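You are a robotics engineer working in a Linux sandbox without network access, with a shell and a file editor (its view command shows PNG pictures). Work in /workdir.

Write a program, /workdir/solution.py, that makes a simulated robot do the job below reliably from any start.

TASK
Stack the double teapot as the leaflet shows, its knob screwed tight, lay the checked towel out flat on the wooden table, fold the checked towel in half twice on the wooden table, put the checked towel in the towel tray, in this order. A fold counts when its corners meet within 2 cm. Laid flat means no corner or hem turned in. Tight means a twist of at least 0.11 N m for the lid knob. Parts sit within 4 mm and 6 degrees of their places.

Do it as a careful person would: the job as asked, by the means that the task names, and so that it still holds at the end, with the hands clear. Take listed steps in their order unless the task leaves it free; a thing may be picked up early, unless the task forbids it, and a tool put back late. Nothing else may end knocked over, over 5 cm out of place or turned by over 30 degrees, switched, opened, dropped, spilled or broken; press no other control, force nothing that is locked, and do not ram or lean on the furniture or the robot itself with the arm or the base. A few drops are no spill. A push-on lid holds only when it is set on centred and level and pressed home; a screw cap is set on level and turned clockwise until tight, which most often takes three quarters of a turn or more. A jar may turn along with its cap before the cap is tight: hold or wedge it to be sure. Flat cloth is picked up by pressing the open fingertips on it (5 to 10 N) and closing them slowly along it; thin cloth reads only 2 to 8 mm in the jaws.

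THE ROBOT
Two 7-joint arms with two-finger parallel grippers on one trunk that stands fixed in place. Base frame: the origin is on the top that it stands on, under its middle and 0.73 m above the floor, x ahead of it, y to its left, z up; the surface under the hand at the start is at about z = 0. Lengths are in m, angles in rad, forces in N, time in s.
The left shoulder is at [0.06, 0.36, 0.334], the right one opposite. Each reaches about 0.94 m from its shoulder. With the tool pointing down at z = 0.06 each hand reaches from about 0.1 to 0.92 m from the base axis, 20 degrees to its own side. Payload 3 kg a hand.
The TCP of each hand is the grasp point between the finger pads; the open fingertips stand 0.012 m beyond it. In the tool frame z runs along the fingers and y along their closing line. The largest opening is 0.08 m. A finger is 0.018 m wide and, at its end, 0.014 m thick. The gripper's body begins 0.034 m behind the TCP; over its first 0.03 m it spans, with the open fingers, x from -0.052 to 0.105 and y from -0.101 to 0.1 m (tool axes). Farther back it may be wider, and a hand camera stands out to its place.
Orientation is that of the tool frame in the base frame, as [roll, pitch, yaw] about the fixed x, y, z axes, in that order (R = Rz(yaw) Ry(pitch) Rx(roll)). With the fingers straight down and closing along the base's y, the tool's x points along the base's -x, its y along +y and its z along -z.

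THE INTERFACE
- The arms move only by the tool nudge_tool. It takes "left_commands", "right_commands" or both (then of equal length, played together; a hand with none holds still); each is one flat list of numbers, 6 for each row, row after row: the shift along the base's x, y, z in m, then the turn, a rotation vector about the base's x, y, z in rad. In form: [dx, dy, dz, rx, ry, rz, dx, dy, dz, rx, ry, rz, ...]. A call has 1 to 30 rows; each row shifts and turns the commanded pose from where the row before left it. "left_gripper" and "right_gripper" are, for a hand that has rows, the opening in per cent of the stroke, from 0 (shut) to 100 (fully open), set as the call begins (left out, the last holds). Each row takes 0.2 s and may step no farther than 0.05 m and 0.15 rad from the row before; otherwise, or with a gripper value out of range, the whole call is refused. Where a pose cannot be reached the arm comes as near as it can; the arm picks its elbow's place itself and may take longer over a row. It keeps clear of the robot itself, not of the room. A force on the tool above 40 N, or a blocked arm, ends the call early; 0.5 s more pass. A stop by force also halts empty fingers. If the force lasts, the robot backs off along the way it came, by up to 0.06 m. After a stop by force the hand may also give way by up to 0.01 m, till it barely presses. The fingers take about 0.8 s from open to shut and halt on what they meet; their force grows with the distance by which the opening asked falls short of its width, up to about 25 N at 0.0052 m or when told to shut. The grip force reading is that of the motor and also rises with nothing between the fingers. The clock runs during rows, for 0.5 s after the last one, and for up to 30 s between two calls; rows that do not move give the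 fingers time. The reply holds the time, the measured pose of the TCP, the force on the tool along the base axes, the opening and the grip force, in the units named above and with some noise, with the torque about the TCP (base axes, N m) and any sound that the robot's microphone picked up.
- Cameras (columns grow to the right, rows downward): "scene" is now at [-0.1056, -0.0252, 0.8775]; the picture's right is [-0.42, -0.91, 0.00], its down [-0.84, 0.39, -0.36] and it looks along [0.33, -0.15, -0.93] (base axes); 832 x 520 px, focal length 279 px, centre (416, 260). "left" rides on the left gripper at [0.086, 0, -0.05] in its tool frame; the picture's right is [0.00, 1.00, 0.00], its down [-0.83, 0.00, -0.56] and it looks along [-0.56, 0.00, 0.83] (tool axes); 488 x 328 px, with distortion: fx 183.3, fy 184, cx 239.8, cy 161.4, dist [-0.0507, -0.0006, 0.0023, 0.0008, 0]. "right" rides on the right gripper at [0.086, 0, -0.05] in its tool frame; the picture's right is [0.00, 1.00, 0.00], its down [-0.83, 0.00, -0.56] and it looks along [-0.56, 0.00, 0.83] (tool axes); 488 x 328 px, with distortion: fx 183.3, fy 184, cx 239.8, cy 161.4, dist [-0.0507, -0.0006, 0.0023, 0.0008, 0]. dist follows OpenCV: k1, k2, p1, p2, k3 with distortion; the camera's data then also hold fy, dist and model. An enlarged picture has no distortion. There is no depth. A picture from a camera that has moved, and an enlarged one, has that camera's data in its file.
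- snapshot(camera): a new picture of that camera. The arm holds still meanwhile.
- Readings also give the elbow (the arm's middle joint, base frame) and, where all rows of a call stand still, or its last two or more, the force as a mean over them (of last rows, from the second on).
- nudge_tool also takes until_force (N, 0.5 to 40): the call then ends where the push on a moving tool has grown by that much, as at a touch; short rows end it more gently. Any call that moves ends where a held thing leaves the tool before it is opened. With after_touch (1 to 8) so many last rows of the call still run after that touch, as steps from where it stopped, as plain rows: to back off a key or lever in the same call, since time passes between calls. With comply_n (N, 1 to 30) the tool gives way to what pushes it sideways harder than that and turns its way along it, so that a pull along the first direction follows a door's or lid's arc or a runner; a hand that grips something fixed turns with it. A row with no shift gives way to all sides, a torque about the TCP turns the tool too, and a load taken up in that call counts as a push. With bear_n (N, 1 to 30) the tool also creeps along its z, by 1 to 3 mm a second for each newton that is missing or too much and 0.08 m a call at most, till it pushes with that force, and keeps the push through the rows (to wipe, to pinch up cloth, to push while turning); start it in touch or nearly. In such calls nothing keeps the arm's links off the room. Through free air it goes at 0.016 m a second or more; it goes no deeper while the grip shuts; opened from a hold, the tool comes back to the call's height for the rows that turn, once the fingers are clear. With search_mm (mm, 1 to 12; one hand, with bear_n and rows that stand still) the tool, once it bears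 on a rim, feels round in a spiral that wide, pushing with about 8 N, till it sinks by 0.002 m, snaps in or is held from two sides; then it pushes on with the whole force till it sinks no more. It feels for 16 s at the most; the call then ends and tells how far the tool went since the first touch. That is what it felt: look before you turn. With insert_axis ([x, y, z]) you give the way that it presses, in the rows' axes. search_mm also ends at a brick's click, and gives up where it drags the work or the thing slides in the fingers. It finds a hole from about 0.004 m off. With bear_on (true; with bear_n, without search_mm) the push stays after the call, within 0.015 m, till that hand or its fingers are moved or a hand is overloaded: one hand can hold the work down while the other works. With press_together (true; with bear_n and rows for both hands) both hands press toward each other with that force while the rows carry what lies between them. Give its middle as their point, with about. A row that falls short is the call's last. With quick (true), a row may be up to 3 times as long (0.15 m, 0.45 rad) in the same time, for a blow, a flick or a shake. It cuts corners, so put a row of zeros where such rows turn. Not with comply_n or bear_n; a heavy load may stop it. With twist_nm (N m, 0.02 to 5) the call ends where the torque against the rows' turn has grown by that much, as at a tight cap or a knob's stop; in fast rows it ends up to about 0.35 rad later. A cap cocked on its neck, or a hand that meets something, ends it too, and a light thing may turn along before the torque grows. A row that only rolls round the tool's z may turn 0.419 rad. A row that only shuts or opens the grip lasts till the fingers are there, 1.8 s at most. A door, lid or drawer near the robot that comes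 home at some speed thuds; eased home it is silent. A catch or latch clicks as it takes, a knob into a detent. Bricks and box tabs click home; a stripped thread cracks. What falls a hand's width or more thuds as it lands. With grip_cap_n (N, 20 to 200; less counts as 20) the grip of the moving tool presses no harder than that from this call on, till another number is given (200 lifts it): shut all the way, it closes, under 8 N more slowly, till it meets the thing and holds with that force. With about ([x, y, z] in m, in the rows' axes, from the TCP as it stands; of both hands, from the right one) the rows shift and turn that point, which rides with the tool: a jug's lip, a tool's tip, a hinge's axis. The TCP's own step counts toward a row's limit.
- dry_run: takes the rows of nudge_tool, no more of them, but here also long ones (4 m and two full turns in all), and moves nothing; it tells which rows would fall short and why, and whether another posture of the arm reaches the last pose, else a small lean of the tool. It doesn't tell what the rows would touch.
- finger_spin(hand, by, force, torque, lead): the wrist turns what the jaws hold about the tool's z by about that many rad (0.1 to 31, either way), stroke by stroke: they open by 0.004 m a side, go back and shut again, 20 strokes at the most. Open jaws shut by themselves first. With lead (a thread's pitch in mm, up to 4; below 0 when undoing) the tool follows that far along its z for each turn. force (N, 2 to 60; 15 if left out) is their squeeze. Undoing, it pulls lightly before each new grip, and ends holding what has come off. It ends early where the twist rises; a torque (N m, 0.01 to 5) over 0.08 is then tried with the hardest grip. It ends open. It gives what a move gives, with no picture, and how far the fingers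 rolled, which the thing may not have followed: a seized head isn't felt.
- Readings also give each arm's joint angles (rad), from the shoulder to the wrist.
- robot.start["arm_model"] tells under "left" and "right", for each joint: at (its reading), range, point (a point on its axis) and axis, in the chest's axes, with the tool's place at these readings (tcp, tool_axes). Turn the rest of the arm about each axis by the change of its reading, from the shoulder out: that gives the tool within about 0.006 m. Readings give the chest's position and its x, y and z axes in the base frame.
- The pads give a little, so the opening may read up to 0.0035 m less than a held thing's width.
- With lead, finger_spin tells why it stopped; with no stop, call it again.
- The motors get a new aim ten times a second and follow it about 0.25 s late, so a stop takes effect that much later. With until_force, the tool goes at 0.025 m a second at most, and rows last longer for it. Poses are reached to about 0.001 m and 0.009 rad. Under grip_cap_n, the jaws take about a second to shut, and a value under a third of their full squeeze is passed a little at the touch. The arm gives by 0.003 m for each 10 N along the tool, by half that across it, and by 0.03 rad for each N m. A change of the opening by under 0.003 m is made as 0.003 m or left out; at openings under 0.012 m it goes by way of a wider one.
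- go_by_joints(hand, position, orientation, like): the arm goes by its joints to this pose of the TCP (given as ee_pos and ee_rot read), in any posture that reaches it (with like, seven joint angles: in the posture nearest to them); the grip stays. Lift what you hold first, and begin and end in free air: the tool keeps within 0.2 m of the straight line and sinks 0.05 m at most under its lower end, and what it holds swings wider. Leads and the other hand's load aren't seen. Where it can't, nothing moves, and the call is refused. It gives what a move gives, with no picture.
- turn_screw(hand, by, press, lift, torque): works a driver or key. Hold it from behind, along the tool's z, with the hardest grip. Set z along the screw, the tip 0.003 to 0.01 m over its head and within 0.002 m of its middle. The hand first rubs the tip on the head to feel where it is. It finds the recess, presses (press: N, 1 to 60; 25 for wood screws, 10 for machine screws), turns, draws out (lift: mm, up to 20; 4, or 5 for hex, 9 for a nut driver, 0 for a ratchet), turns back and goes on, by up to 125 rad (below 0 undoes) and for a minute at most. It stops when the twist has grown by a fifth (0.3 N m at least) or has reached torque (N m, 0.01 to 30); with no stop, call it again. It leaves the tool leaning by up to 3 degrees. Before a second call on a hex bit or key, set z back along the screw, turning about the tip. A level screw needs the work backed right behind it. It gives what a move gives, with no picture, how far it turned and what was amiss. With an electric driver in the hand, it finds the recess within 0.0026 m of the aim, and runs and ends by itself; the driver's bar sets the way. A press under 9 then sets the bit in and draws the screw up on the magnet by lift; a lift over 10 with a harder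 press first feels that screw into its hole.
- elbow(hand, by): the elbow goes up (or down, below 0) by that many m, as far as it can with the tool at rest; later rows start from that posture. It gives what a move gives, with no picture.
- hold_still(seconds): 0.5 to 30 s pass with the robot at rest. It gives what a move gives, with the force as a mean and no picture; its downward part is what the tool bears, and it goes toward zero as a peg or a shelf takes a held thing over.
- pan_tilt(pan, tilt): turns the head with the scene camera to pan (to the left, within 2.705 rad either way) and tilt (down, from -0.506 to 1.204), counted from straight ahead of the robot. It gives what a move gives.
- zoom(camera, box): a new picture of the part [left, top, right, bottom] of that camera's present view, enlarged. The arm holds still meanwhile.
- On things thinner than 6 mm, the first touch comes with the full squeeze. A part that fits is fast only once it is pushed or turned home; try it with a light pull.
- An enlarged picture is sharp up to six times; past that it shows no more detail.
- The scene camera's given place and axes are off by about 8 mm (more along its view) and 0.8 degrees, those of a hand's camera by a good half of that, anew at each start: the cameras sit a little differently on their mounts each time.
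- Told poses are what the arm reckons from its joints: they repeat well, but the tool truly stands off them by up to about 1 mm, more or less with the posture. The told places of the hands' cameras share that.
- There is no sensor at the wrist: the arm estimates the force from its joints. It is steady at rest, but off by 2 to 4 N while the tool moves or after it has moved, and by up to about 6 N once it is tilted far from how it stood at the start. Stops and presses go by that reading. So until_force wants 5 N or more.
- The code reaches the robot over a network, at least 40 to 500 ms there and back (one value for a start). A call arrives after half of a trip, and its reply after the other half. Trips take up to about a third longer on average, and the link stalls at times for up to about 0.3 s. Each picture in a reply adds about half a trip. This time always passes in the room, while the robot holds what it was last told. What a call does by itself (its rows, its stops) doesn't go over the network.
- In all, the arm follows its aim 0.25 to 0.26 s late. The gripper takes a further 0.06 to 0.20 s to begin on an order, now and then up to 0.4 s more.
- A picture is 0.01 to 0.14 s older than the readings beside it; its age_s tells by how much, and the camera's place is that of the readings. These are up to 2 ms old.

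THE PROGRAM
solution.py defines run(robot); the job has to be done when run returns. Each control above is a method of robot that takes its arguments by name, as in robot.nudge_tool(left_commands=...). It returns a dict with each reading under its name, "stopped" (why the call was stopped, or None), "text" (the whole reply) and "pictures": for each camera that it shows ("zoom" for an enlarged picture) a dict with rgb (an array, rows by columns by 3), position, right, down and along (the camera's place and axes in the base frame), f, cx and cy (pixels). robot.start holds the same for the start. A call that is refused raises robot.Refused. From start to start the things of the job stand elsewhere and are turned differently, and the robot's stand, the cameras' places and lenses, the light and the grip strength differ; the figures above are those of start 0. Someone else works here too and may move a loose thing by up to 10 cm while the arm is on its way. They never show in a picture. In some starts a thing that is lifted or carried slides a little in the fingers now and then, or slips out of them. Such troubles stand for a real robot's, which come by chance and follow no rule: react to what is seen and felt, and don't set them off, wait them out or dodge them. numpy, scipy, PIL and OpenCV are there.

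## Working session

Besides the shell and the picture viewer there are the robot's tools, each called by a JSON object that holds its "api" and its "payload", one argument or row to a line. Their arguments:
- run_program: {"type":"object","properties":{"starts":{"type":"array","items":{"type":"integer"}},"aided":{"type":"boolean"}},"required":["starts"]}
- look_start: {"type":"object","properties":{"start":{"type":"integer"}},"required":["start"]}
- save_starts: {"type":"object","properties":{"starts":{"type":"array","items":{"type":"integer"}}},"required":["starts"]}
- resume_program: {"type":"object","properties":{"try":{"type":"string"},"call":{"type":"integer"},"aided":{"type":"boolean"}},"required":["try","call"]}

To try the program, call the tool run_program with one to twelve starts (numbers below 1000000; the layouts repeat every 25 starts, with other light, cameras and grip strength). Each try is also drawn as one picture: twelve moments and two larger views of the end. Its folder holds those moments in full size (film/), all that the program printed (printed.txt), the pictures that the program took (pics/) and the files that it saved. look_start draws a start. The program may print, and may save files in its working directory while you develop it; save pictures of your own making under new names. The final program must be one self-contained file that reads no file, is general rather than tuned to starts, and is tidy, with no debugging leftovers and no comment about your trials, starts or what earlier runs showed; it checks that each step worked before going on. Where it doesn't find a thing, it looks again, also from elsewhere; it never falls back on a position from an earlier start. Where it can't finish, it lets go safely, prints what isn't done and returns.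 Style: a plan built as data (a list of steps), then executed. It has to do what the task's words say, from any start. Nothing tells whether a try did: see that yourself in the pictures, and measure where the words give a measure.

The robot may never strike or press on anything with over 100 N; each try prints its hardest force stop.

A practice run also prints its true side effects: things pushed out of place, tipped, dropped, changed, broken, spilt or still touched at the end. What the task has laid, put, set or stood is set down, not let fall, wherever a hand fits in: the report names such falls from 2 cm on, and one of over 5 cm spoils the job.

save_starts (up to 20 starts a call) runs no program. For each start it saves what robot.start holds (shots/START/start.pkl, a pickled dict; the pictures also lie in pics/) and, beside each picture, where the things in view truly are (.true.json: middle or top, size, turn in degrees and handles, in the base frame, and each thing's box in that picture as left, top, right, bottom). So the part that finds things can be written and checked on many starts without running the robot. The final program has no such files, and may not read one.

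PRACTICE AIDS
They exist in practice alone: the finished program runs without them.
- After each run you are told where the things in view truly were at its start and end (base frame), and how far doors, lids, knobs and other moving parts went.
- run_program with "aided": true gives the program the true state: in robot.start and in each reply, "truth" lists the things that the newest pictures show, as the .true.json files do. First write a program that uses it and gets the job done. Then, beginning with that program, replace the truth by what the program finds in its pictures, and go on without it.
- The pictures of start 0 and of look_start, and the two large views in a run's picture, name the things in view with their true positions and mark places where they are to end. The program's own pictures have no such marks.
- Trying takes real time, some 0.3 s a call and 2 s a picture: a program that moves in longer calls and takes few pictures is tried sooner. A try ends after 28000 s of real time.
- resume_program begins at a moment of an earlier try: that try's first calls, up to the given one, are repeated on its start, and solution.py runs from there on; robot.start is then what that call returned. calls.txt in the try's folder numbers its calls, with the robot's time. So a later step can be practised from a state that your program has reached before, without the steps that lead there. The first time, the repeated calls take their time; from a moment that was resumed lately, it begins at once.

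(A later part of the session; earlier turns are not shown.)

```bash
cd /workdir; cat src/a_geom.py src/b_arm.py src/c_view.py
```

```text
import itertools
from collections import namedtuple

import cv2
import numpy as np
from scipy.ndimage import gaussian_filter1d, minimum_filter1d
from scipy.optimize import least_squares
from scipy.spatial import cKDTree
from scipy.spatial.transform import Rotation

# ---------------------------------------------------------------- geometry

UP = np.array([0.0, 0.0, 1.0])
Pose = namedtuple("Pose", "p R")
rad = np.radians


class Trouble(Exception):
    """A step did not work out and may be tried again."""


def norm(v):
    return np.linalg.norm(v, axis=-1)


def unit(v):
    v = np.asarray(v, float)
    return v / np.maximum(norm(v), 1e-12)[..., None]


def wrap(angle):
    return (angle + np.pi) % (2 * np.pi) - np.pi


def heading(angle):
    angle = np.asarray(angle, float)
    return np.stack([np.cos(angle), np.sin(angle), 0 * angle], -1)


def bearing(v):
    return np.arctan2(v[..., 1], v[..., 0])


def at_height(p, z):
    return np.array([p[0], p[1], z])


def turn(rotvec):
    return Rotation.from_rotvec(rotvec).as_matrix()


def turned(angle):
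    return turn(UP * angle)


def rotvec(R):
    return Rotation.from_matrix(R).as_rotvec()


def angle_between(a, b):
    return np.arctan2(norm(np.cross(a, b)), np.dot(a, b))


def swing(a, b):
    """The least rotation that takes direction a to direction b."""
    return turn(unit(np.cross(a, b)) * angle_between(a, b))


def tool_rot(yaw, pointing=-UP):
    """Tool axes with the camera side toward yaw, leaned so that the fingers point as given."""
    c, s = np.cos(yaw), np.sin(yaw)
    return swing(-UP, pointing) @ np.array([[c, s, 0], [s, -c, 0], [0, 0, -1.0]])


def tool_yaw(R):
    return bearing(swing(R[:, 2], -UP) @ R[:, 0])


def compose(a, b):
    return Pose(a.p + a.R @ b.p, a.R @ b.R)


def inverse(a):
    return Pose(-a.R.T @ a.p, a.R.T)


def shifted(pose, by):
    return Pose(pose.p + by, pose.R)


def about(pose, pivot, R):
    """The pose turned about a point, with both the point and the turn given in its own frame."""
    return compose(pose, Pose(pivot - R @ pivot, R))


def carry(pose, points):
    return pose.p + np.asarray(points) @ pose.R.T


# ---------------------------------------------------------------- arms

UPPER_ARM, FOREARM, WRIST_BACK, WRIST_SIDE = 0.3266, 0.3928, 0.207, 0.088
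STROKE = 0.08


class Rig:
    """The robot with its latest readings."""

    def __init__(self, robot):
        self.robot = robot
        self.state = dict(robot.start)
        self.left, self.right = Arm(self, "left", rad(135)), Arm(self, "right", rad(225))

    def call(self, control, **arguments):
        reply = getattr(self.robot, control)(**arguments)
        self.state.update(reply)
        return reply

    def play(self, rows, gap=None, **options):
        """Plays rows, given by arm. Tells whether a stop that was asked for ended them."""
        count = len(next(iter(rows.values())))
        for part in np.array_split(np.arange(count), (count + 29) // 30):
            arguments = dict(options)
            for arm, own in rows.items():
                arguments[arm.name + "_commands"] = np.asarray(own, float)[part].ravel().tolist()
                if gap is not None:
                    arguments[arm.name + "_gripper"] = float(np.clip(100 * gap / STROKE, 0, 100))
            stopped = self.call("nudge_tool", **arguments)["stopped"]
            if stopped and ("as was asked" in stopped or "by the amount" in stopped):
                return True
            if stopped:
                raise Trouble(stopped)
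        return False

    def follow(self, paths, speed=0.22, **options):
        """Moves arms together through their poses, easing in and out at each."""
        rows = {arm: [] for arm in paths}
        last = {arm: arm.pose for arm in paths}
        for goals in zip(*paths.values()):
            legs = {arm: arm.leg(last[arm], goal) for arm, goal in zip(paths, goals)}
            for arm, own in paced(legs, speed).items():
                rows[arm] += own
            last = dict(zip(paths, goals))
        self.play(rows, **options)
        for arm, goal in last.items():
            if norm(arm.pose.p - goal.p) > 0.015:
                raise Trouble("the %s arm falls short" % arm.name)


def row_between(a, b):
    return np.r_[b.p - a.p, rotvec(b.R @ a.R.T)]


def paced(legs, speed):
    """Rows for legs (functions from 0..1 to poses) that start and end slowly."""
    effort = 0.0
    for leg in legs.values():
        poses = [leg(u) for u in np.linspace(0, 1, 9)]
        steps = np.array([row_between(a, b) for a, b in zip(poses, poses[1:])])
        effort = max(effort, 8 * norm(steps[:, :3]).max() / (0.2 * speed), 8 * norm(steps[:, 3:]).max() / 0.14)
    for count in itertools.count(1):
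        shares = np.minimum(0.5 * np.minimum(np.arange(1, count + 1), np.arange(count, 0, -1)), 1.0)
        if shares.sum() >= effort:
            break
    marks = np.r_[0, np.cumsum(shares) / shares.sum()]
    poses = {arm: [leg(u) for u in marks] for arm, leg in legs.items()}
    return {arm: [row_between(a, b) for a, b in zip(own, own[1:])] for arm, own in poses.items()}


class Arm:
    def __init__(self, rig, name, middle_yaw):
        self.rig, self.name, self.middle_yaw = rig, name, middle_yaw
        self.shoulder = np.array(rig.state["chest position"]) + rig.state["arm_model"][name]["point"][0]
        self.mount, self.wood, self.load = np.zeros(6), None, None

    def reading(self, key):
        return np.array(self.rig.state[self.name + "_" + key], float)

    @property
    def pose(self):
        return Pose(self.reading("ee_pos"), Rotation.from_euler("xyz", self.reading("ee_rot")).as_matrix())

    @property
    def gap(self):
        return float(self.reading("finger_gap"))

    def azimuth(self, p):
        return bearing(p - self.shoulder)

    def radius(self, p):
        return norm((p - self.shoulder)[:2])

    def roll(self, pose):
        """How far the last joint stands from the middle of its range."""
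        return wrap(tool_yaw(pose.R) - self.azimuth(pose.p) - self.middle_yaw)

    def joints(self, pose):
        """Elbow and wrist for a pose, and how far the wrist is from the shoulder."""
        outward = unit(np.cross(pose.R[:, 2], heading(self.azimuth(pose.p) - np.pi / 2))) * -1
        wrist = pose.p - WRIST_BACK * pose.R[:, 2] - WRIST_SIDE * outward
        span, along = norm(wrist - self.shoulder), unit(wrist - self.shoulder)
        run = min((UPPER_ARM ** 2 - FOREARM ** 2 + span ** 2) / (2 * span), UPPER_ARM)
        rise = np.sqrt(max(UPPER_ARM ** 2 - run ** 2, 0))
        return self.shoulder + run * along + rise * unit(UP - along[2] * along), wrist, span

    def strain(self, pose):
        """1 where the arm would be stretched too far, -1 where it would be cramped or its elbow swing far back, else 0."""
        elbow, _, span = self.joints(pose)
        return int(span > 0.712) - int(span < 0.215 or (elbow - self.shoulder) @ heading(self.azimuth(pose.p)) < -0.165)

    def reaches(self, pose):
        return not self.strain(pose) and abs(self.roll(pose)) < rad(152)

    def leg(self, a, b):
        """The way between two poses: straight if short, else round the shoulder."""
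        start, sweep = self.azimuth(a.p), wrap(self.azimuth(b.p) - self.azimuth(a.p))
        yaw, spin = tool_yaw(a.R), sweep + self.roll(b) - self.roll(a)
        near = min(self.radius(a.p), self.radius(b.p))
        curved = self.radius((a.p + b.p) / 2) < min(near, 0.36) - 0.01

        def pose_at(u):
            p = a.p + u * (b.p - a.p)
            if curved:
                reach = self.radius(a.p) + u * (self.radius(b.p) - self.radius(a.p))
                p = at_height(self.shoulder + reach * heading(start + u * sweep), p[2])
            return Pose(p, tool_rot(yaw + u * spin, unit((1 - u) * a.R[:, 2] + u * b.R[:, 2])))

        return pose_at

    def go(self, *poses, **options):
        return self.rig.follow({self: poses}, **options)

    def nudge(self, by, count=1, spin=0.0, rest=0, **options):
        rows = [np.r_[np.asarray(by) / count, UP * spin / count]] * count + [np.zeros(6)] * rest
        return self.rig.play({self: rows}, **options)

    def set_gap(self, gap):
        self.nudge(0 * UP, gap=gap)
        return self.gap


# ---------------------------------------------------------------- cameras

HAND_CAMERA = Pose(np.array([0.086, 0.0, -0.05]), np.array([[0, -0.8275, -0.5615], [1, 0, 0], [0, -0.5615, 0.8275]]))
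DIRECTIONS = 8


def hand_pixels(tool, points):
    """Where points fall in the plain picture of a hand camera."""
    local = carry(inverse(compose(tool, HAND_CAMERA)), points)
    xy = local[:, :2] / np.maximum(local[:, 2:], 1e-3)
    return 183.6 * xy * (1 - 0.05 * np.minimum((xy ** 2).sum(1, keepdims=True), 3)) + [240, 162]


def sample(image, pixels, outside=0.0):
    """Interpolated values of an image at an array of pixel positions."""
    flat = pixels.reshape(-1, 2)
    padded = np.zeros(((len(flat) // 512 + 1) * 512, 2), np.float32)
    padded[:len(flat)] = np.clip(flat, -9, 9999)
    values = cv2.remap(image, padded.reshape(-1, 512, 2), None, cv2.INTER_LINEAR, borderValue=(outside,) * 4)
    return values.reshape((-1,) + image.shape[2:])[:len(flat)].reshape(pixels.shape[:-1] + image.shape[2:])


def disc(radius):
    return cv2.getStructuringElement(cv2.MORPH_ELLIPSE, (2 * int(radius) + 1,) * 2)


def hues(rgb):
    """Red and blue against green, as logarithms."""
    log = np.log(cv2.GaussianBlur(np.asarray(rgb, np.float32), (0, 0), 0.7) + 2)
    return log[..., ::2] - log[..., 1:2]


def wood_hue(rgb):
    """The hue of the table in this light: the commonest warm one."""
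    values = hues(rgb).reshape(-1, 2)
    wood = np.array([0.24, -0.4])
    for reach in (0.25, 0.15, 0.08, 0.08):
        wood = np.median(np.vstack([values[norm(values - wood) < reach], wood]), axis=0)
    return wood


def colour_classes(rgb, wood):
    red, blue = np.moveaxis(hues(rgb) - wood, -1, 0)
    cool = blue > 0.16 - 0.15 * np.clip(red, -0.4, 0)
    grey = cool & (red > -0.42) & (red < 0.05)
    wooden = ~cool & (blue > -0.5) & (red > -0.2) & (red < 0.4)
    level = rgb.mean(2) / np.median(rgb.mean(2)[wooden] if wooden.any() else rgb)
    reddish = (red > 0.2) & (blue > 0.15)
    white = np.median(blue[reddish]) if reddish.sum() > 30 else 0.37
    cloth = (blue > 0.6 * white) & (blue < white + 0.1 + 0.2 * np.maximum(red, 0)) & (red > -0.5 * white - 0.09) & (level > 0.2)
    cloth |= (red > 0.2) & (blue > 0.22 * white) & (blue < white + 0.3) & (level > 0.15)
    classes = dict(wood=wooden, cool=cool, grey=grey, dark=grey & (level < 0.85), light=grey & (level > 0.6), blue=cool & (red < -0.42),
                   yellow=(blue <= -0.5) & (red < 0.18), cloth=cloth, check=cloth & (blue > 0.8 * white) & (red > 0.13 - 0.5 * white))
    return {name: mask.astype(np.float32) for name, mask in classes.items()}


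class View:
    """An enlarged picture with its camera, corrected by the measured error of the camera's mount."""

    def __init__(self, picture, mount, wood):
        self.told = Pose(np.array(picture["position"]), Rotation.from_matrix(
            np.column_stack([picture[key] for key in ("right", "down", "along")])).as_matrix())
        self.f, self.centre = picture["f"], np.array([picture["cx"], picture["cy"]]) - 0.5
        self.rgb = cv2.GaussianBlur(np.asarray(picture["rgb"], np.float32), (0, 0), 0.9)
        self.clear = np.zeros(self.rgb.shape[:2], np.float32)
        self.clear[3:-3, 3:-3] = 1
        level = cv2.GaussianBlur(self.rgb.mean(2), (0, 0), 3)[..., None] + 0.2 * np.median(self.rgb) + 3
        self.slopes = [cv2.Sobel(self.rgb, -1, *order, scale=0.125) / level for order in ((1, 0), (0, 1))]
        self.colours, self.spreads = colour_classes(self.rgb, wood), {}
        self.remount(mount)

    def remount(self, mount):
        self.camera = compose(self.told, Pose(mount[:3], turn(mount[3:])))
        return self

    def project(self, points):
        local = (points - self.camera.p) @ self.camera.R
        return self.f * local[..., :2] / np.maximum(local[..., 2:], 1e-3) + self.centre

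    def scale(self, point):
        """Pixels to the metre at a point."""
        return self.f / max((point - self.camera.p) @ self.camera.R[:, 2], 1e-3)

    def on_plane(self, pixels, z):
        rays = np.concatenate([(pixels - self.centre) / self.f, np.ones(pixels.shape[:-1] + (1,))], -1) @ self.camera.R.T
        return self.camera.p + rays * (z - self.camera.p[2]) / np.minimum(rays[..., 2:], -1e-3)

    def sees(self, points):
        return sample(self.clear, self.project(points)) > 0.5

    def hide(self, points, margin=2):
        """Leaves out the part of the picture that a convex body covers."""
        hull = cv2.convexHull(np.clip(self.project(points), -9999, 9999).round().astype(np.int32))
        cv2.fillConvexPoly(self.clear, hull, 0)
        cv2.polylines(self.clear, [hull], True, 0, 2 * margin)

    def paint(self, colour, points):
        """At which of the points a colour shows."""
        return sample(self.colours[colour] * self.clear, self.project(points)) > 0.5

    def edge(self, dx, dy, normals):
        """From 0 to 1: how clearly slopes make an edge across the normals."""
        across = ((dx * normals[..., :1] + dy * normals[..., 1:]) ** 2).mean(-1)
        total = (dx ** 2 + dy ** 2).mean(-1) + 1e-9
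        return (across / total) ** 4 * across / (across + 0.035 ** 2), np.sqrt(across)

    def spread(self, reach):
        """For each direction, the clearest edge within reach of each pixel."""
        if reach not in self.spreads:
            normals = heading(np.arange(DIRECTIONS) * np.pi / DIRECTIONS)[:, :2].astype(np.float32)
            self.spreads[reach] = np.array([cv2.dilate(self.edge(*self.slopes, n)[0], disc(reach)) for n in normals])
        return self.spreads[reach]

    def match(self, pixels, normals, reach):
        """For points of a contour: the edge that each belongs to, and how clear that is."""
        steps = np.linspace(-reach - 1, reach + 1, 2 * int(reach + 1) * 2 + 1)
        probes = pixels[:, None] + steps[:, None] * normals[:, None]
        clarity, height = self.edge(*(sample(s, probes) for s in self.slopes), normals[:, None])
        before, here, after = height[:, :-2], height[:, 1:-1], height[:, 2:]
        merit = clarity[:, 1:-1] * np.sqrt(here) * ((here >= before) & (here > after)) / (1 + 2 * (steps[1:-1] / reach) ** 2)
        best = np.arange(len(pixels)), merit.argmax(1)
        fine = 0.5 * (before - after)[best] / np.minimum((before + after - 2 * here)[best], -1e-9)
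        offset = steps[1:-1][best[1]] + np.clip(fine, -0.5, 0.5) * (steps[1] - steps[0])
        return pixels + offset[:, None] * normals, clarity[:, 1:-1][best] * (merit[best] > 0)


def hand_boxes(gap):
    """The hand as boxes (low and high corners) in the tool's frame; the fingers come first."""
    fingers = [((-wide, gap / 2, back), (wide, gap / 2 + thick, front))
               for wide, thick, back, front in ((0.009, 0.016, -0.01, 0.012), (0.011, 0.027, -0.034, -0.01))]
    fingers += [((low[0], -high[1], low[2]), (high[0], -low[1], high[2])) for low, high in fingers]
    return np.array(fingers + [((-0.027, -0.101, -0.11), (0.027, 0.101, -0.034)), ((-0.052, -0.02, -0.11), (0, 0.02, -0.034)),
                               ((0, -0.025, -0.11), (0.112, 0.025, -0.034)), ((-0.046, -0.046, -0.2), (0.046, 0.046, -0.11))])


def box(low, high):
    return np.array(list(itertools.product(*zip(low, high))))


def look(arm, points=None):
    """An enlarged picture of the points, or of all in sight, by the arm's camera."""
    pixels = np.array([[0, 0], [488, 328]]) if points is None else np.clip(hand_pixels(arm.pose, points), 0, [488, 328])
    middle, size = (pixels.min(0) + pixels.max(0)) / 2, np.ptp(pixels, axis=0)
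    half = np.array([244, 164]) * np.clip(max(size / [488, 328]), 1 / 6, 1)
    middle = np.clip(middle, half, [488, 328] - half)
    frame = [int(round(v)) for v in np.r_[middle - half, middle + half]]
    picture = arm.rig.call("zoom", camera=arm.name, box=frame)["pictures"]["zoom"]
    if arm.wood is None:
        arm.wood = wood_hue(picture["rgb"])
    view = View(picture, arm.mount, arm.wood)
    for low, high in hand_boxes(arm.gap)[:4]:
        view.hide(carry(arm.pose, box(low, high)), 4)
    return view
```

```bash
cd /workdir; cat src/g_scene.py src/k_outline.py src/z_plan.py src/f_table.py
```

```text
# ---------------------------------------------------------------- what stands where, and ways round it

def box_distance(points, low, high):
    beyond = np.maximum(low - points, points - high)
    return norm(np.maximum(beyond, 0)) + np.minimum(beyond.max(-1), 0)


def segment_distance(points, a, b):
    share = np.clip((points - a) @ (b - a) / ((b - a) @ (b - a) + 1e-12), 0, 1)
    return norm(points - a - share[:, None] * (b - a))


def within_reach(arm, pose):
    """The pose, drawn toward the shoulder or pushed from it till the arm reaches it."""
    step = -0.008 * arm.strain(pose) * heading(arm.azimuth(pose.p))
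    for _ in range(40):
        if not arm.strain(pose):
            break
        pose = shifted(pose, step)
    return pose


class Scene:
    """The robot and all that it knows of the table."""

    def __init__(self, robot):
        self.rig = Rig(robot)
        self.left, self.right = self.arms = self.rig.left, self.rig.right
        self.table = self.board = self.leaflet = self.tray = self.towel = self.outline = None
        self.things, self.stacked = {}, [KETTLE]

    def obstacles(self, things=None, without=()):
        """Points on all that stands on the table."""
        things = self.things if things is None else things
        solids = [(pose, kind.solid) for kind, pose in things.items() if kind not in without]
        solids += [(self.leaflet, LEAFLET_SOLID), (self.tray, TRAY_RIM)]
        return np.vstack([-UP] + [carry(pose, points) for pose, points in solids if pose is not None])

    def off_board(self, points):
        """How far points are outside the board's outline."""
        if self.board is None:
            return np.ones(points.shape[:-1])
        return box_distance(carry(inverse(self.board), points)[..., :2], -BOARD_HALF, BOARD_HALF)

    def headroom(self, tool, gap):
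        """How far the fingers, and the rest of the hand, are above table and board."""
        corners = carry(tool, np.array([box(*corner) for corner in hand_boxes(gap)]))
        heights = (corners[..., 2] - BOARD_TOP * (self.off_board(corners) < 0.003)).min(1)
        return heights[:4].min(), heights[4:].min()

    def room(self, arm, tool, gap, points):
        """The least distance from the hand and the arm to the points."""
        elbow, wrist, _ = arm.joints(tool)
        knuckle = tool.p - WRIST_BACK * tool.R[:, 2]
        links = min(segment_distance(points, a, b).min() - radius
                    for a, b, radius in ((knuckle, wrist, 0.065), (wrist, elbow, 0.07), (elbow, arm.shoulder, 0.08)))
        local = carry(inverse(tool), points[norm(points - tool.p) < 0.25])
        hand = box_distance(local[:, None], *hand_boxes(gap).transpose(1, 0, 2)).min(initial=0.1)
        return min(links, hand, wrist[2] - 0.08, self.headroom(tool, gap)[1])

    def travel(self, arm, goal, **options):
        """Moves the arm to the goal by the lowest way that is clear, also for what it holds."""
        points, gap = self.obstacles(), max(arm.gap, options.get("gap", 0))
        tree, ways = cKDTree(points), []

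        def room(tool):
            held = 1.0 if arm.load is None else tree.query(carry(compose(tool, arm.load.pose), arm.load.kind.solid))[0].min()
            return min(held, self.room(arm, tool, gap, points))

        start = arm.pose
        ends = [(end.p, 0.7 * room(end) - 0.001) for end in (start, goal)]
        for height in (0, 0.12, 0.17, 0.22, 0.27, 0.32, 0.38):
            stops = [within_reach(arm, Pose(at_height(end.p, height), end.R)) for end in (start, goal) if height > end.p[2] + 0.01] + [goal]
            poses = [arm.leg(a, b)(u) for a, b in zip([start] + stops, stops)
                     for u in np.linspace(0, 1, 3 + int(norm(b.p - a.p) / 0.02 + abs(arm.roll(b) - arm.roll(a)) / 0.2))]
            slack = min(room(pose) - min([0.02] + [least + 0.15 * norm(pose.p - p) for p, least in ends]) for pose in poses)
            ways.append((slack, stops))
            if slack >= 0:
                break
        slack, stops = best(ways)[0]
        if slack < -0.012:
            raise Trouble("no clear way for the %s arm" % arm.name)
        arm.go(*stops, **options)


# ---------------------------------------------------------------- seeing the towel

LONG, SHORT = 0.392, 0.292
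STEP = 0.002


class Outline:
    """The towel's border, anticlockwise in even steps, as far as a view shows it."""

    def __init__(self, view, middle, reach, colour="cloth", cell=0.0015, height=0.003):
        axis = np.arange(-reach, reach, cell)
        points = at_height(middle, height) + np.stack(np.meshgrid(axis, axis, [0.0]), -1)[:, :, 0]
        checks = grown(view.paint("check", points), -0.002 / cell)
        mask = view.paint(colour, points) & grown(checks, 0.03 / cell)
        for cells in (-1, 3, -2):
            mask = grown(mask, cells * round(0.0015 / cell))
        mask = largest(mask)
        if mask.sum() * cell ** 2 < 0.001:
            raise Trouble("the towel is not in view")
        border = max(cv2.findContours(mask.astype(np.uint8), cv2.RETR_EXTERNAL, cv2.CHAIN_APPROX_NONE)[0], key=len)[::-1, 0]
        line = gaussian_filter1d(points[border[:, 1], border[:, 0]] * [1, 1, 0], 0.002 / cell, axis=0, mode="wrap")
        run = np.r_[0, np.cumsum(norm(np.diff(line, axis=0)))]
        picks = np.searchsorted(run, np.arange(0, run[-1], STEP))
        clear = grown(np.pad(view.sees(points)[1:-1, 1:-1], 1), -0.005 / cell)
        self.points, self.seen = line[picks], clear[border[picks, 1], border[picks, 0]]
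        self.area, self.middle = cv2.contourArea(border) * cell ** 2, points[mask].mean(0) * [1, 1, 0]

    def between(self, first, last):
        return np.roll(self.points, -first, 0)[:(last - first) % len(self.points)]

    def tip(self, index):
        """The corner near a point of the border: where the lines of its two legs cross."""
        legs = [self.points[(index + side * np.arange(4, 20)) % len(self.points)] for side in (1, -1)]
        (a, u), (b, v) = [(leg.mean(0), unit(leg[8:].mean(0) - leg[:8].mean(0))) for leg in legs]
        crossing = np.cross(u, v)[2]
        return a + u * np.cross(b - a, v)[2] / crossing if crossing > 0.5 else self.points[index]

    def farthest(self, direction):
        return int(np.where(self.seen, self.points @ direction, -np.inf).argmax())

    def corners(self):
        """Where the border turns sharply outward."""
        ahead, behind = (unit(np.roll(self.points, -side * 18, 0) - self.points) for side in (1, -1))
        angles = np.arctan2(np.cross(ahead, behind)[:, 2], (ahead * behind).sum(1)) % (2 * np.pi)
        return np.flatnonzero((angles == minimum_filter1d(angles, 36, mode="wrap")) & (angles < rad(118)) & self.seen)

    def corner_near(self, point):
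        tips = [self.tip(index) for index in self.corners()]
        if not tips or norm(tips - point).min() > 0.04:
            raise Trouble("a corner of the towel is not where it should be")
        return tips[norm(tips - point).argmin()]

    def hems(self):
        """The short sides that lie stretched out, smoothest first, each as its two corners in clockwise order."""
        found = []
        for first, last in itertools.permutations(self.corners(), 2):
            ends, points = np.array([self.tip(last), self.tip(first)]), self.between(first, last)
            roughness = np.cross(unit(ends[1] - ends[0]), points - ends[0])[:, 2].std()
            if abs(norm(ends[1] - ends[0]) - SHORT) < 0.025 and roughness < 0.006:
                found.append((roughness + 0.2 * abs(norm(ends[1] - ends[0]) - SHORT), ends))
        return [ends for _, ends in sorted(found, key=lambda hem: hem[0])]

    def quadrangle(self, along):
        """The four corners, anticlockwise from the one that lies back along the direction and to its right."""
        angle = rad(cv2.minAreaRect(self.points[:, :2].astype(np.float32))[2])
        angle = bearing(along) + wrap(4 * (angle - bearing(along))) / 4
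        return np.array([self.tip(self.farthest(heading(angle + rad(45 + 90 * i)))) for i in (2, 3, 0, 1)])

    def misfit(self, corners):
        """How far the border is from the figure with these corners, and the corners from the border."""
        sides = np.min([segment_distance(self.points, a, b) for a, b in zip(corners, np.roll(corners, 1, 0))], axis=0)
        return max(sides.max(), cKDTree(self.points).query(corners)[0].max())

    def still_lies(self, arm, point):
        """Whether the arm's camera shows cloth and bare table round the point where the outline has them."""
        spots = at_height(point, 0.003) + sheet([-0.07, -0.07, 0], [0.14, 0, 0], [0, 0.14, 0], 0.005)
        view, border = look(arm, spots), self.points[:, :2].astype(np.float32)
        spots = spots[view.sees(spots)]
        depths = np.array([cv2.pointPolygonTest(border, spot[:2].tolist(), True) for spot in spots])
        bare = view.paint("wood", spots)
        return (bare & (depths > 0.008)).sum() + (view.paint("check", spots) & (depths < -0.022)).sum() < 10


def sides_of(corners):
    """The lengths of a quadrangle's sides, from its first corner on."""
    return norm(np.roll(corners, -1, 0) - corners)


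def corner_in_view(arm, near):
    """A corner of the towel that lies on the table, as the arm's camera sees it from where it is."""
    spots = at_height(near, 0.003) + sheet([-0.06, -0.06, 0], [0.12, 0, 0], [0, 0.12, 0], 0.01)
    return Outline(look(arm, spots), near, 0.07, "cool").corner_near(near)


def see_towel(scene, reach=0.25):
    """The towel's whole outline from above; also looks for it where it is not expected."""
    table = scene.table
    scene.travel(scene.left, PARKED, gap=STROKE)
    places = [scene.towel + a * table.along + b * table.out for a, b in ((0, 0), (-0.2, 0), (0.1, -0.15))]
    for height in (0.24 + reach / 2, 0.46, 0.46, 0.46):
        scene.travel(scene.right, overhead(scene, scene.towel, height), gap=STROKE)
        view = look_at_patch(scene, scene.towel, reach, reach)
        try:
            outline = Outline(view, scene.towel, 1.4 * reach)
        except Trouble:
            places.append(places.pop(0))
            scene.towel, reach = places[0], 0.35
            continue
        scene.towel, reach = outline.middle, max(reach, 0.3)
        if outline.seen.all():
            return outline
    raise Trouble("the towel is not wholly in view")


# ---------------------------------------------------------------- the plan

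Step = namedtuple("Step", "name action arguments tries")
PLAN = [
    Step("find the things", survey, (), 3),
    Step("move parts that would be hard to reach", clear_the_way, (), 4),
    Step("set the teapot on the kettle", stack, (TEAPOT,), 5),
    Step("put the strainer in the teapot", stack, (STRAINER,), 5),
    Step("put the lid on the strainer", stack, (LID,), 5),
    Step("put the collar on the stud", stack, (COLLAR,), 5),
    Step("put the knob on the stud", stack, (KNOB,), 5),
    Step("screw the knob tight", screw_knob, (), 2),
]


def back_off(scene):
    """Draws the hands up from whatever went wrong; empty fingers open first."""
    for arm in (scene.right, scene.left):
        if arm.pose.p[2] < 0.3:
            if not holds(arm):
                arm.set_gap(min(arm.gap + 0.015, STROKE))
            arm.go(within_reach(arm, shifted(arm.pose, -0.04 * arm.pose.R[:, 2])), speed=0.1)


def let_go(scene):
    """Sets down what is still held."""
    if holds(scene.right):
        kind = scene.right.load.kind
        set_down(scene, [goal for place in free_places(scene, kind, scene.things) for goal in spun(place)])


def succeeds(scene, name, action, *arguments):
    try:
        action(scene, *arguments)
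    except (Trouble, scene.rig.robot.Refused) as trouble:
        print("%s: %s" % (name, trouble))
        return False
    return True


def carry_out(scene, step):
    for _ in range(step.tries):
        if succeeds(scene, step.name, step.action, *step.arguments):
            return True
        succeeds(scene, "back off", back_off)
    return False


def run(robot):
    scene = Scene(robot)
    for index, step in enumerate(PLAN):
        if not carry_out(scene, step):
            succeeds(scene, "let go", let_go)
            print("Not done: " + "; ".join(later.name for later in PLAN[index:]))
            return
    print("The job is done.")
# ---------------------------------------------------------------- the table

CELL = 0.005
GRID = np.stack(np.meshgrid(np.arange(-0.15, 1.15, CELL), np.arange(-1.1, 0.6, CELL), [0.0]), -1)[:, :, 0]


def painted(views, colour, points=GRID):
    return np.any([view.paint(colour, points) for view in views], axis=0)


def largest(mask):
    _, labels, stats, _ = cv2.connectedComponentsWithStats(mask.astype(np.uint8))
    return labels == 1 + stats[1:, cv2.CC_STAT_AREA].argmax() if len(stats) > 1 else mask


def grown(mask, cells):
    """The mask grown by that many cells, or shrunk if they are below 0."""
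    return (cv2.dilate if cells > 0 else cv2.erode)(mask.astype(np.uint8), disc(abs(cells))) > 0


def filled(mask):
    return cv2.fillConvexPoly(np.zeros(mask.shape, np.uint8), cv2.convexHull(cv2.findNonZero(mask.astype(np.uint8))), 1) > 0


class Table:
    """Its top as far as it was seen, with the directions out (to the front edge) and along (to the right)."""

    def __init__(self, views):
        self.bare = largest(grown(grown(painted(views, "wood"), -1), 1))
        if self.bare.sum() * CELL ** 2 < 0.1:
            raise Trouble("the table is not in view")
        self.top = filled(self.bare)
        rim = GRID[self.bare & grown(~self.bare & painted(views, "cool") & ~grown(self.top, -5), 2)]
        angles = rad(np.arange(-20, 66, 0.5))
        depths = rim @ heading(angles).T
        limits = np.percentile(depths, 95, axis=0)
        index = np.exp(-np.abs(depths - limits) / 0.012).sum(0).argmax()
        self.facing, self.edge = angles[index], np.median(depths[depths[:, index] > limits[index] - 0.025, index]) - CELL / 2
        self.out, self.along = heading(self.facing), heading(self.facing - np.pi / 2)

    def spots(self, middle, reach, every=1):
        points = GRID[::every, ::every][grown(self.top, 2)[::every, ::every]]
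        return points[norm((points - middle)[:, :2]) < reach]


def find_tray(views):
    """The tray's pose, with y along its length, or None unless all of it is in view."""
    points = GRID[largest(grown(grown(painted(views, "yellow", GRID + UP * TRAY_TOP), -1), 1))]
    if len(points) < 100:
        return None
    middle, size, angle = cv2.minAreaRect(points[:, :2].astype(np.float32))
    if np.abs(np.sort(size) - 2 * TRAY_HALF).max() > 0.025:
        return None
    return Pose(at_height(middle, 0), turned(rad(angle) + (size[0] > size[1]) * np.pi / 2))
```

```bash
cd /workdir; cat dev/x_t.py dev/x_e.py dev/x_dbg.py lg; cat dev/last dev/mp
```

```text
# ---- towel harness
_L={0: [0.5923, 0.0338, 0.3231], 1: [0.6083, -0.0785, 0.3212], 2: [0.4851, -0.0084, 0.3271], 3: [0.6003, -0.0188, 0.306], 4: [0.6047, 0.0371, 0.3303], 5: [0.4834, -0.0389, 0.3798], 6: [0.6394, 0.0254, 0.3905], 7: [0.5347, 0.0123, 0.3251], 8: [0.5367, -0.0232, 0.3087], 9: [0.5669, 0.0525, 0.3565], 10: [0.557, -0.0549, 0.3454], 11: [0.5328, 0.0478, 0.3874], 12: [0.5755, 0.0202, 0.2984], 13: [0.6123, 0.01, 0.343], 14: [0.4835, -0.0402, 0.3624], 15: [0.6558, 0.0258, 0.3743], 16: [0.6169, -0.0519, 0.2944], 17: [0.5571, -0.0508, 0.3551], 18: [0.5583, -0.0457, 0.3456], 19: [0.5971, -0.0014, 0.3179], 20: [0.5279, -0.0221, 0.2838], 21: [0.4845, 0.0264, 0.3851], 22: [0.5513, -0.0948, 0.3177], 23: [0.4846, 0.0174, 0.3115], 24: [0.5566, -0.0557, 0.3205]}
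def which(robot): return min(_L,key=lambda s:np.linalg.norm(np.array(_L[s])-robot.start['left_ee_pos']))
def ts(p):
    T=_S[0].table; return str(np.round(np.asarray(p)@np.array([T.along,T.out,UP]).T*1000).astype(int).tolist()).replace(' ','')
def truth(): return np.array(_TR['checked towel']['own_corners'])
def spread(C): return int(1000*max(norm(a-b) for a in C for b in C))
def _look(r,sc,*a):
    m='%.4f %s mis %.0f c%d'%(sc.outline.area,np.round(1000*sides_of(r)).astype(int),1000*sc.outline.misfit(r),_N[0])
    if 'checked towel' in _TR:
        C=truth(); A=sc.outline.area
        if A>0.09: m+=' open %s top %s z %s'%(_TR['checked towel']['lies_open'],_TR['checked towel']['top_z'],(1000*C[[0,3],2]).astype(int))
        elif norm(C[0]-C[1])<0.08 and norm(C[0]-C[3])>0.2: m+=' F1 %s %s hem %s'%(ts(C[0]-C[1]),ts(C[3]-C[2]),ts(r[:2].mean(0)-C.mean(0)))
        elif spread(C)<250: m+=' F2 %d %s z%.0f'%(spread(C),ts(C-getattr(sc,'corner',C.mean(0))*[1,1,0]),1000*_TR['checked towel']['top_z'])
    if sc.outline.area>0.075 or 'F' in m or sc.outline.area<0.05: log('  see',m)
_wrap('look_at_towel',_look)
_wrap('pinch',lambda r,sc,g,*a:log('  pinch',*['%s %.1f %s'%(a.name[0],1000*a.gap,a.noted) for a in g]))
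def note(g):
    for a in g: a.noted='(F%.0f z%.1f)'%(a.reading('wrist_force')[2],1000*(a.pose.p[2]-g[a].p[2]))
_wrap('slide',lambda r,sc,a,g,goal,*k:log('  slide',ts(goal.p-g.p),'checked towel' in _TR and len(sc.outline.points)<520 and 0 or ''))
def peek(a): a.rig.call('zoom',camera=a.name,box=[120,110,360,271])
def quick_survey(sc):
    PARTS.clear(); survey(sc); T=sc.table
    if 0: log('edge err %.0f facing %.1f'%(1000*(T.edge-np.array(_TR['wooden table']['top'])@T.out-0.395),np.degrees(T.facing)+90-_TR['wooden table']['yaw']),'tray',sc.tray is not None and ts(sc.tray.p-at_height(_TR['towel tray'].get('top',_TR['towel tray'].get('centre')),0)),'leaflet',sc.leaflet is not None)
    sc.right.go(within_reach(sc.right,Pose(at_height(sc.right.pose.p,0.3),sc.right.pose.R))); sc.things=finished_stack(sc)
def fake_scene(robot,n=None):
    """scene from the truth of start n (< 25); calibrates the camera unless an earlier run did"""
    n=which(robot) if n is None else n; w=_W[n]; sc=Scene(robot); sc.n=n; P=lambda k,z=0,a=0:Pose(at_height(w[k],z),turned(rad(w[k][2]+a)))
    tb=sc.table=Table.__new__(Table); f=rad(w['table'][2]-90); tb.facing=f; tb.out,tb.along=heading(f),heading(f-np.pi/2); tb.edge=P('table').p@tb.out+0.395
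    sc.board=P('board',0,-90); l=P('leaflet',0,-90); sc.leaflet=shifted(l,l.R@[0.0965,0,0]); sc.tray=P('tray'); k=P('kettle',BOARD_TOP); sc.things[KETTLE]=shifted(k,0.0017*k.R[:,0])
    if n in _M: sc.right.mount,sc.right.wood=np.array(_M[n][0]),np.array(_M[n][1])
    else:
        sc.travel(sc.left,PARKED,gap=STROKE); sc.travel(sc.right,overhead(sc,in_lane(sc,0.25,0)),gap=STROKE); look(sc.right); calibrate(sc)
        __import__('json').dump([sc.right.mount.tolist(),sc.right.wood.tolist()],open('mount.json','w'))
        sc.right.go(within_reach(sc.right,Pose(at_height(sc.right.pose.p,0.3),sc.right.pose.R)))
    for kind in HANDLING: sc.things[kind]=seat_of(kind,sc.things)
    sc.towel=in_lane(sc,0.2,0); return sc
def tiny(sc,at=None,r=0.2):
    P=getattr(sc,'cam',None) or sc.rig.call('snapshot',camera='scene')['pictures']['scene']; sc.cam=P
    d=(sc.towel if at is None else at)-np.array(P['position']); z=d@P['along']; u=P['f']*(d@P['right'])/z+P['cx']; v=P['f']*(d@P['down'])/z+P['cy']; r=P['f']*r/z
    sc.rig.call('zoom',camera='scene',box=[int(x) for x in (max(u-1.6*r,0),max(v-r,0),u+1.6*r,v+r)]); return truth()
def resumed(robot):
    n={95:17,126:3,91:0,124:22,143:0,179:22,186:3,142:0,177:0,178:22,185:3}[int(round(robot.start['t']))]; sc=fake_scene(robot,n); sc.towel=in_lane(sc,0.13,0); look_at_towel(sc,0.19); return sc
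def state(sc,label,arm=None):
    C=tiny(sc,r=0.16); o=getattr(sc,'origin',None)
    if o is None: o=sc.origin=C[0]*[1,1,0]
    log('  ',label,spread(C),ts(C-o)); return C
def packet(robot,n):
    sc=fake_scene(robot,n); sc.towel=in_lane(sc,0.14,0); return sc
def shove(sc,arm,start,way,steps,gap,cam=None,label='push',z=0.0005):
    cam=way if cam is None else cam
    grip=max((grip_at(start,cam*s) for s in (1,-1)),key=lambda g:-abs(arm.roll(g)))
    sc.travel(arm,shifted(grip,UP*0.03),gap=gap); press_on(arm,grip,0); arm.nudge(UP*z,1)
    for d in steps:
        persist(arm.go,shifted(arm.pose,way*d),speed=0.03); state(sc,label)
    peek(arm)
    arm.go(shifted(arm.pose,-way*0.008),within_reach(arm,shifted(arm.pose,UP*0.05-way*0.008)),speed=0.1)
def rel(sc,label,o=None):
    C=tiny(sc,r=0.2); log('  ',label,ts(C-(sc.right.pose.p*[1,1,0] if o is None else o))); return C
_wrap('scoop',lambda r,sc,k,g,*a:log('  scoop',*['%s %.1f %s'%(a.name[0],1000*a.gap,a.noted) for a in g]))
def seen(sc,corner):
    sc.corner=corner
    if 'checked towel' in _TR: C=truth(); log('  corner',ts(C[2:]-corner),'held',ts(C[:2]-sc.right.pose.p))
def stage(sc,label):
    sc.right.rig.call('zoom',camera='right',box=[0,30,488,358-30]) if label in('held','up','down','free') else peek(sc.right)
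    if 'checked towel' in _TR: C=truth(); o=getattr(sc,'corner',C[2]*[1,1,0]); log('  ',label,spread(C),ts(C-o),'tcp',ts(min(sc.arms,key=lambda a:norm(a.pose.p-o)).pose.p-o))
def probe(sc,label):
    if not getattr(sc,'probing',0): return
    sc.right.rig.call('zoom',camera='right',box=[60,70,420,312]); C=truth()
    log('  ',label,ts(C-sc.base),'F%.0f z%.1f'%(sc.right.reading('wrist_force')[2],1000*(sc.right.pose.p[2]-TIPS)))
def run(robot):
    sc=fake_scene(robot,0); sc.towel=sc.tray.p; Q=look_at_towel(sc,0.17); arm=sc.right; sc.base=truth(); sc.probing=1
    way,across=level(Q[1]-Q[0]),level(Q[3]-Q[0]); g=grip_at(Q[1]-0.075*way+0.035*across,-across)
    sc.travel(arm,Pose(at_height(g.p,0.06),g.R),gap=0.0)
    for h in (0.008,0.0065):
        arm.go(Pose(at_height(arm.pose.p,TIPS+0.004+h),g.R),speed=0.03); probe(sc,'down')
        for k in range(2):
            arm.nudge(way*0.006,2); probe(sc,'slid')
        arm.nudge(UP*0.02,2); probe(sc,'up')
    look_at_towel(sc,0.17)


# ---- development tracing
import time as _time, traceback as _tb
np.set_printoptions(precision=4, suppress=True, linewidth=170)
VERBOSE = 0
def print(*a): pass
_LOG = open('log.txt', 'w'); _S = []; _TR = {}
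_NAMES = dict(kettle='enamel kettle', teapot='enamel teapot', strainer='tea strainer', lid='teapot lid', knob='lid knob', collar='knob collar')
def log(*a):
    __import__('builtins').print('%.0f' % float(_S[0].rig.state['t']) if _S else '', *a, file=_LOG, flush=True)
def _mm(v): return '(' + ' '.join('%.1f' % (1000 * x) for x in v) + ')'
def _err(kind, pose):
    t = _TR.get(_NAMES[kind.name])
    if not t: return ''
    d = carry(pose, kind.centre) - t['centre']
    if kind.limbs: d += heading(rad(t['yaw'])) * (0.003 if kind is TEAPOT else 0.0017)
    return 'err' + _mm(d) + ' tilt %.0f/%s' % (np.degrees(tilt_of(pose)), t['tilt'])
_Scene_init = Scene.__init__
def _init(self, robot):
    if 'arm_model' not in robot.start:
        robot.start['arm_model'] = {'left': {'point': [[0.06, 0.36, 0]]}, 'right': {'point': [[0.06, -0.36, 0]]}}; robot.start['chest position'] = [0, 0, 0.334]
    _Scene_init(self, robot); _S.append(self)
Scene.__init__ = _init
_call = Rig.call; _N = [0, 0]
def _traced_call(self, control, **kw):
    r = _call(self, control, **kw); _N[0] += 1; _N[1] += control == 'zoom'
    for t in r.get('truth') or []: _TR[t['name']] = t
    extra = [x for x in r['text'].split('\n') if 'heard' in x or 'short' in x or 'reach' in x]
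    if r['stopped'] and 'limit at 40' in r['stopped']: log('   spike',r['stopped'][8:28],_N[0])
    elif (r['stopped'] and 'as was asked' not in r['stopped']) or extra: log('   call', _N[0], str(r['stopped'])[8:80], [x[:10] + x[-90:] for x in extra], r.get('right_ee_pos'))
    return r
Rig.call = _traced_call
def _wrap(name, show):
    f = globals()[name]
    def g(*a, **k):
        t0 = _time.process_time(); r = f(*a, **k); m = show(r, *a, **k)
        if m: log(name, m, '[c%d p%d %.1fs]' % (_N[0], _N[1], _time.process_time() - t0))
        return r
    globals()[name] = g
if 0: _wrap('fit', lambda r, kind, poses, views, span, rise=1, *a, **k: None if span == 0.015 or span == 0.016 else '%s %.2f %s %s' % (kind.name, r[0], _mm(r[1].p), _err(kind, r[1])))
if 0: _wrap('calibrate', lambda r, s: _mm(s.right.mount))
if 0: _wrap('detect', lambda r, kind, *a: kind.name + str([(round(float(q), 2), p.p[:2].round(3).tolist()) for q, p in r]))
_wrap('choose_grasp', lambda r, s, kind, pose, things, leans=0, *a, **k: None if leans == (0,) else kind.name + (' None' if r is None else ' lean %.0f tilt %.0f roll %.0f' % (np.degrees(angle_between(-r.R[:, 2], pose.R[:, 2])), np.degrees(angle_between(r.R[:, 2], -UP)), np.degrees(s.right.roll(r)))))
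_wrap('pick', lambda r, s, kind, tool: 'gap %.4f' % s.right.gap)
_wrap('feel_way', lambda r, arm, g, *a, **k: '%s dz %.1f' % (r, 1000 * (arm.pose.p[2] - g.p[2])))
_wrap('set_down', lambda r, s, g: _mm(s.right.pose.p))
_wrap('seen_in_hand', lambda r, s, v: _err(s.right.load.kind, compose(s.right.pose, s.right.load.pose)))
_succeeds = succeeds
def succeeds(scene, name, action, *a):
    if VERBOSE: log('==', name, '[c%d]' % _N[0])
    def traced(*a):
        try: action(*a)
        except Trouble as t: log('TROUBLE', name, t, 'c%d' % _N[0]); raise
    return _succeeds(scene, name, traced, *a)
#!/bin/bash
# lg RUN [width]: logs of a run
for d in /workdir/runs/$1_start*; do echo "-- $(basename $d)"; cut -c1-${2:-200} $d/log.txt; done
#!/bin/bash
# last N scale RUN... : montage of the last N pictures of each run folder
n=$1; sc=$2; shift 2; f=""
for r in "$@"; do for d in /workdir/runs/${r}*; do f="$f $(ls $d/pics/*.png | tail -$n)"; done; done
G=${G:-0.8} python /workdir/dev/mont.py /workdir/pics/m0.png ${C:-$n} $sc $f
#!/bin/bash
# mp cols scale run start:pic,pic ...
c=$1; sc=$2; r=$3; shift 3; f=""
for a in "$@"; do s=${a%%:*}; for p in $(echo ${a#*:} | tr , ' '); do f="$f $(ls /workdir/runs/${r}_start$s/pics/$(printf %03d $((10#$p)))_*.png | head -1)"; done; done
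G=${G:-0.8} python /workdir/dev/mont.py /workdir/pics/m0.png $c $sc $f
```

```bash
cd /workdir; ./lg 075; ./lg 076; ./lg 077; ./lg 082; ls runs/082_start0 runs/082_start0/pics 2>/dev/null | head -30; grep -n "TUNE" runs/075_start0/*.py runs/082_start0/*.py 2>/dev/null | head
```

```text
-- 075_start0
144   see 0.0307 [146 203 150 210] mis 12 c3 F2 13 [[-6,-6,6],[7,-1,5],[3,0,2],[-3,7,1]] z32
158   scoop r 10.6 (F3 t-6.67)
158    held 13 [[-11,-4,5],[1,1,4],[0,0,2],[-6,8,1]] tcp [-116,106,28]
162    held 15 [[-15,-2,6],[-2,6,5],[0,0,2],[-7,6,1]] tcp [-123,85,31]
164    up 16 [[-16,0,6],[-1,6,5],[0,0,2],[-6,7,1]] tcp [-95,99,70]
166    up 16 [[-16,1,4],[-4,8,4],[0,0,2],[-6,7,1]] tcp [-101,100,70]
168    up 21 [[-4,-4,15],[0,8,32],[0,0,30],[4,9,29]] tcp [-64,107,60]
170    up 23 [[-19,-2,7],[-2,8,9],[0,0,5],[1,10,5]] tcp [-99,103,40]
174    free 25 [[-20,-3,7],[-1,7,9],[0,0,5],[2,9,5]] tcp [-100,103,110]
177   see 0.0315 [148 203 162 202] mis 5 c32 F2 25 [[-15,-6,7],[3,4,9],[5,-3,5],[7,6,5]] z26
-- 076_start0
144   see 0.0307 [146 204 149 210] mis 12 c3 F2 13 [[-6,-6,6],[7,-1,5],[3,0,2],[-3,7,1]] z32
159   scoop r 4.4 (F3 t-6.78)
159    held 23 [[-17,-11,3],[4,-1,5],[0,0,2],[-6,6,1]] tcp [-126,64,28]
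162    held 22 [[-16,-11,2],[4,-1,4],[0,0,2],[-6,7,1]] tcp [-120,74,30]
164    up 22 [[-19,-8,3],[3,-1,4],[0,0,2],[-5,8,1]] tcp [-90,84,71]
166    up 22 [[-18,-8,3],[3,-1,5],[0,0,2],[-5,8,1]] tcp [-95,87,69]
169    up 26 [[-16,-7,33],[4,-1,27],[0,0,22],[2,9,23]] tcp [-92,94,60]
171    up 23 [[-17,-6,6],[2,1,8],[0,0,6],[-1,11,5]] tcp [-98,93,41]
172    call 27  ["right handrm can: row 2 (row 2: the arm would meet the robot's body; short by 0.007 m and 0.035 rad)"] [0.1295, 0.1761, 0.0356]
172    up 23 [[-17,-6,6],[2,1,8],[0,0,6],[-1,11,5]] tcp [-98,93,36]
174    up 23 [[-17,-7,6],[2,1,8],[0,0,6],[-2,11,5]] tcp [-109,89,24]
175    up 23 [[-17,-8,6],[2,1,8],[0,0,6],[-3,10,5]] tcp [-110,85,24]
176    up 23 [[-17,-8,6],[2,1,8],[0,0,6],[-3,10,5]] tcp [-110,84,24]
180    free 21 [[-13,-8,7],[0,1,8],[0,0,6],[-1,10,5]] tcp [-111,85,94]
183   see 0.0300 [142 209 149 208] mis 7 c40 F2 21 [[-10,-9,7],[4,1,8],[4,-1,6],[2,9,5]] z31
-- 077_start22
180   see 0.0304 [146 206 149 206] mis 6 c3 F2 13 [[-1,-5,7],[3,0,9],[2,-2,2],[-5,7,1]] z23
196   scoop r 8.7 (F3 t-6.67)
196    held 24 [[-24,-6,2],[-8,3,12],[0,0,2],[-7,10,1]] tcp [-110,116,28]
200    held 31 [[-30,-8,1],[-14,1,12],[0,0,1],[-6,9,1]] tcp [-118,111,30]
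202    up 33 [[-33,-7,1],[-16,1,12],[0,0,1],[-6,9,1]] tcp [-96,109,70]
204    up 38 [[-37,-10,6],[-16,1,11],[0,0,1],[-7,8,1]] tcp [-115,107,70]
206    up 41 [[-39,-2,5],[-21,5,19],[0,0,18],[-4,12,9]] tcp [-85,122,60]
209    up 41 [[-40,-8,5],[-21,2,17],[0,0,5],[-6,9,5]] tcp [-113,114,40]
210    up 40 [[-40,-8,5],[-20,3,16],[0,0,5],[-6,9,5]] tcp [-115,114,25]
211    up 40 [[-40,-8,5],[-21,2,16],[0,0,5],[-6,9,5]] tcp [-116,113,24]
212    up 40 [[-40,-10,5],[-20,1,16],[0,0,5],[-7,8,5]] tcp [-116,113,24]
214    up 40 [[-39,-11,5],[-21,1,16],[0,0,5],[-7,8,5]] tcp [-116,110,24]
217    free 36 [[-35,-10,5],[-21,1,18],[0,0,5],[-6,9,5]] tcp [-127,109,93]
220   see 0.0295 [139 202 135 205] mis 25 c40 F2 36 [[-20,-10,5],[-5,1,18],[16,0,5],[9,9,5]] z30
-- 082_start22
180   see 0.0305 [145 206 149 206] mis 7 c3 F2 13 [[-1,-5,7],[3,0,9],[2,-2,2],[-5,7,1]] z23
187    pinned [[0,0,0],[0,0,0],[0,0,0],[0,0,0]] F12 z3.7
189    gap 0.040 [[-2,-1,0],[-1,0,0],[-1,0,0],[-2,-1,0]] F8 z3.9
190    gap 0.030 [[-2,-1,0],[-1,0,0],[-1,0,0],[-1,0,0]] F10 z3.9
191    gap 0.020 [[-3,0,0],[-1,0,0],[-1,0,0],[-3,0,0]] F10 z4.2
192    gap 0.010 [[-1,-1,0],[1,0,1],[1,0,0],[1,0,0]] F7 z4.0
194    gap 0.000 [[5,-2,-1],[8,-1,1],[8,-1,0],[8,-1,0]] F8 z4.3
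196   scoop r 7.8 (F12 z3.7)
196    held 16 [[-8,-7,5],[1,3,10],[0,0,2],[-7,8,1]] tcp [-116,69,25]
200    up 25 [[-20,-8,1],[1,2,12],[0,0,2],[-5,11,1]] tcp [-82,88,71]
203    up 26 [[-11,-10,18],[5,2,10],[0,0,1],[-8,11,1]] tcp [-95,84,80]
206    up 37 [[-23,-5,32],[0,1,16],[0,0,5],[-3,11,5]] tcp [-115,82,30]
210    free 36 [[-25,-5,31],[-1,2,15],[0,0,5],[-4,11,5]] tcp [-116,83,100]
212   see 0.0301 [149 205 145 205] mis 17 c34 F2 36 [[-18,-7,31],[7,0,15],[7,-2,5],[4,9,5]] z48
runs/075_start0/solution.py:1657:TUNE = dict(short=0.062, inset=0.019, z=0.026, sweep=(0.016,), room=0.15, off=0.0,
runs/075_start0/solution.py:1690:    drag = max(corners[1] @ table.along + TUNE["room"] - lane_ends(scene)[1], 0.0)
runs/075_start0/solution.py:1696:    end = at_height(corner - TUNE["short"] * way + TUNE["inset"] * aside - hold.poses(0 * UP, mirrored)[right].p, TUNE["z"])
runs/075_start0/solution.py:1702:    for height in TUNE["sweep"]:
runs/075_start0/solution.py:1705:        persist(scene.rig.follow, {arm: [pose] for arm, pose in hold.poses(low + (TUNE["short"] + 0.033 + 0.01) * way, mirrored).items()}, speed=0.05)
runs/075_start0/solution.py:1720:    middle = corners.mean(0) - TUNE["off"] * across
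runs/075_start0/solution.py:1727:    rim = scene.tray.p - TRAY_HALF[0] * way + (0.01 - TUNE["off"]) * np.cross(way, UP)
runs/075_start0/solution.py:1730:    for depth, height, lean in TUNE["path"]:
```

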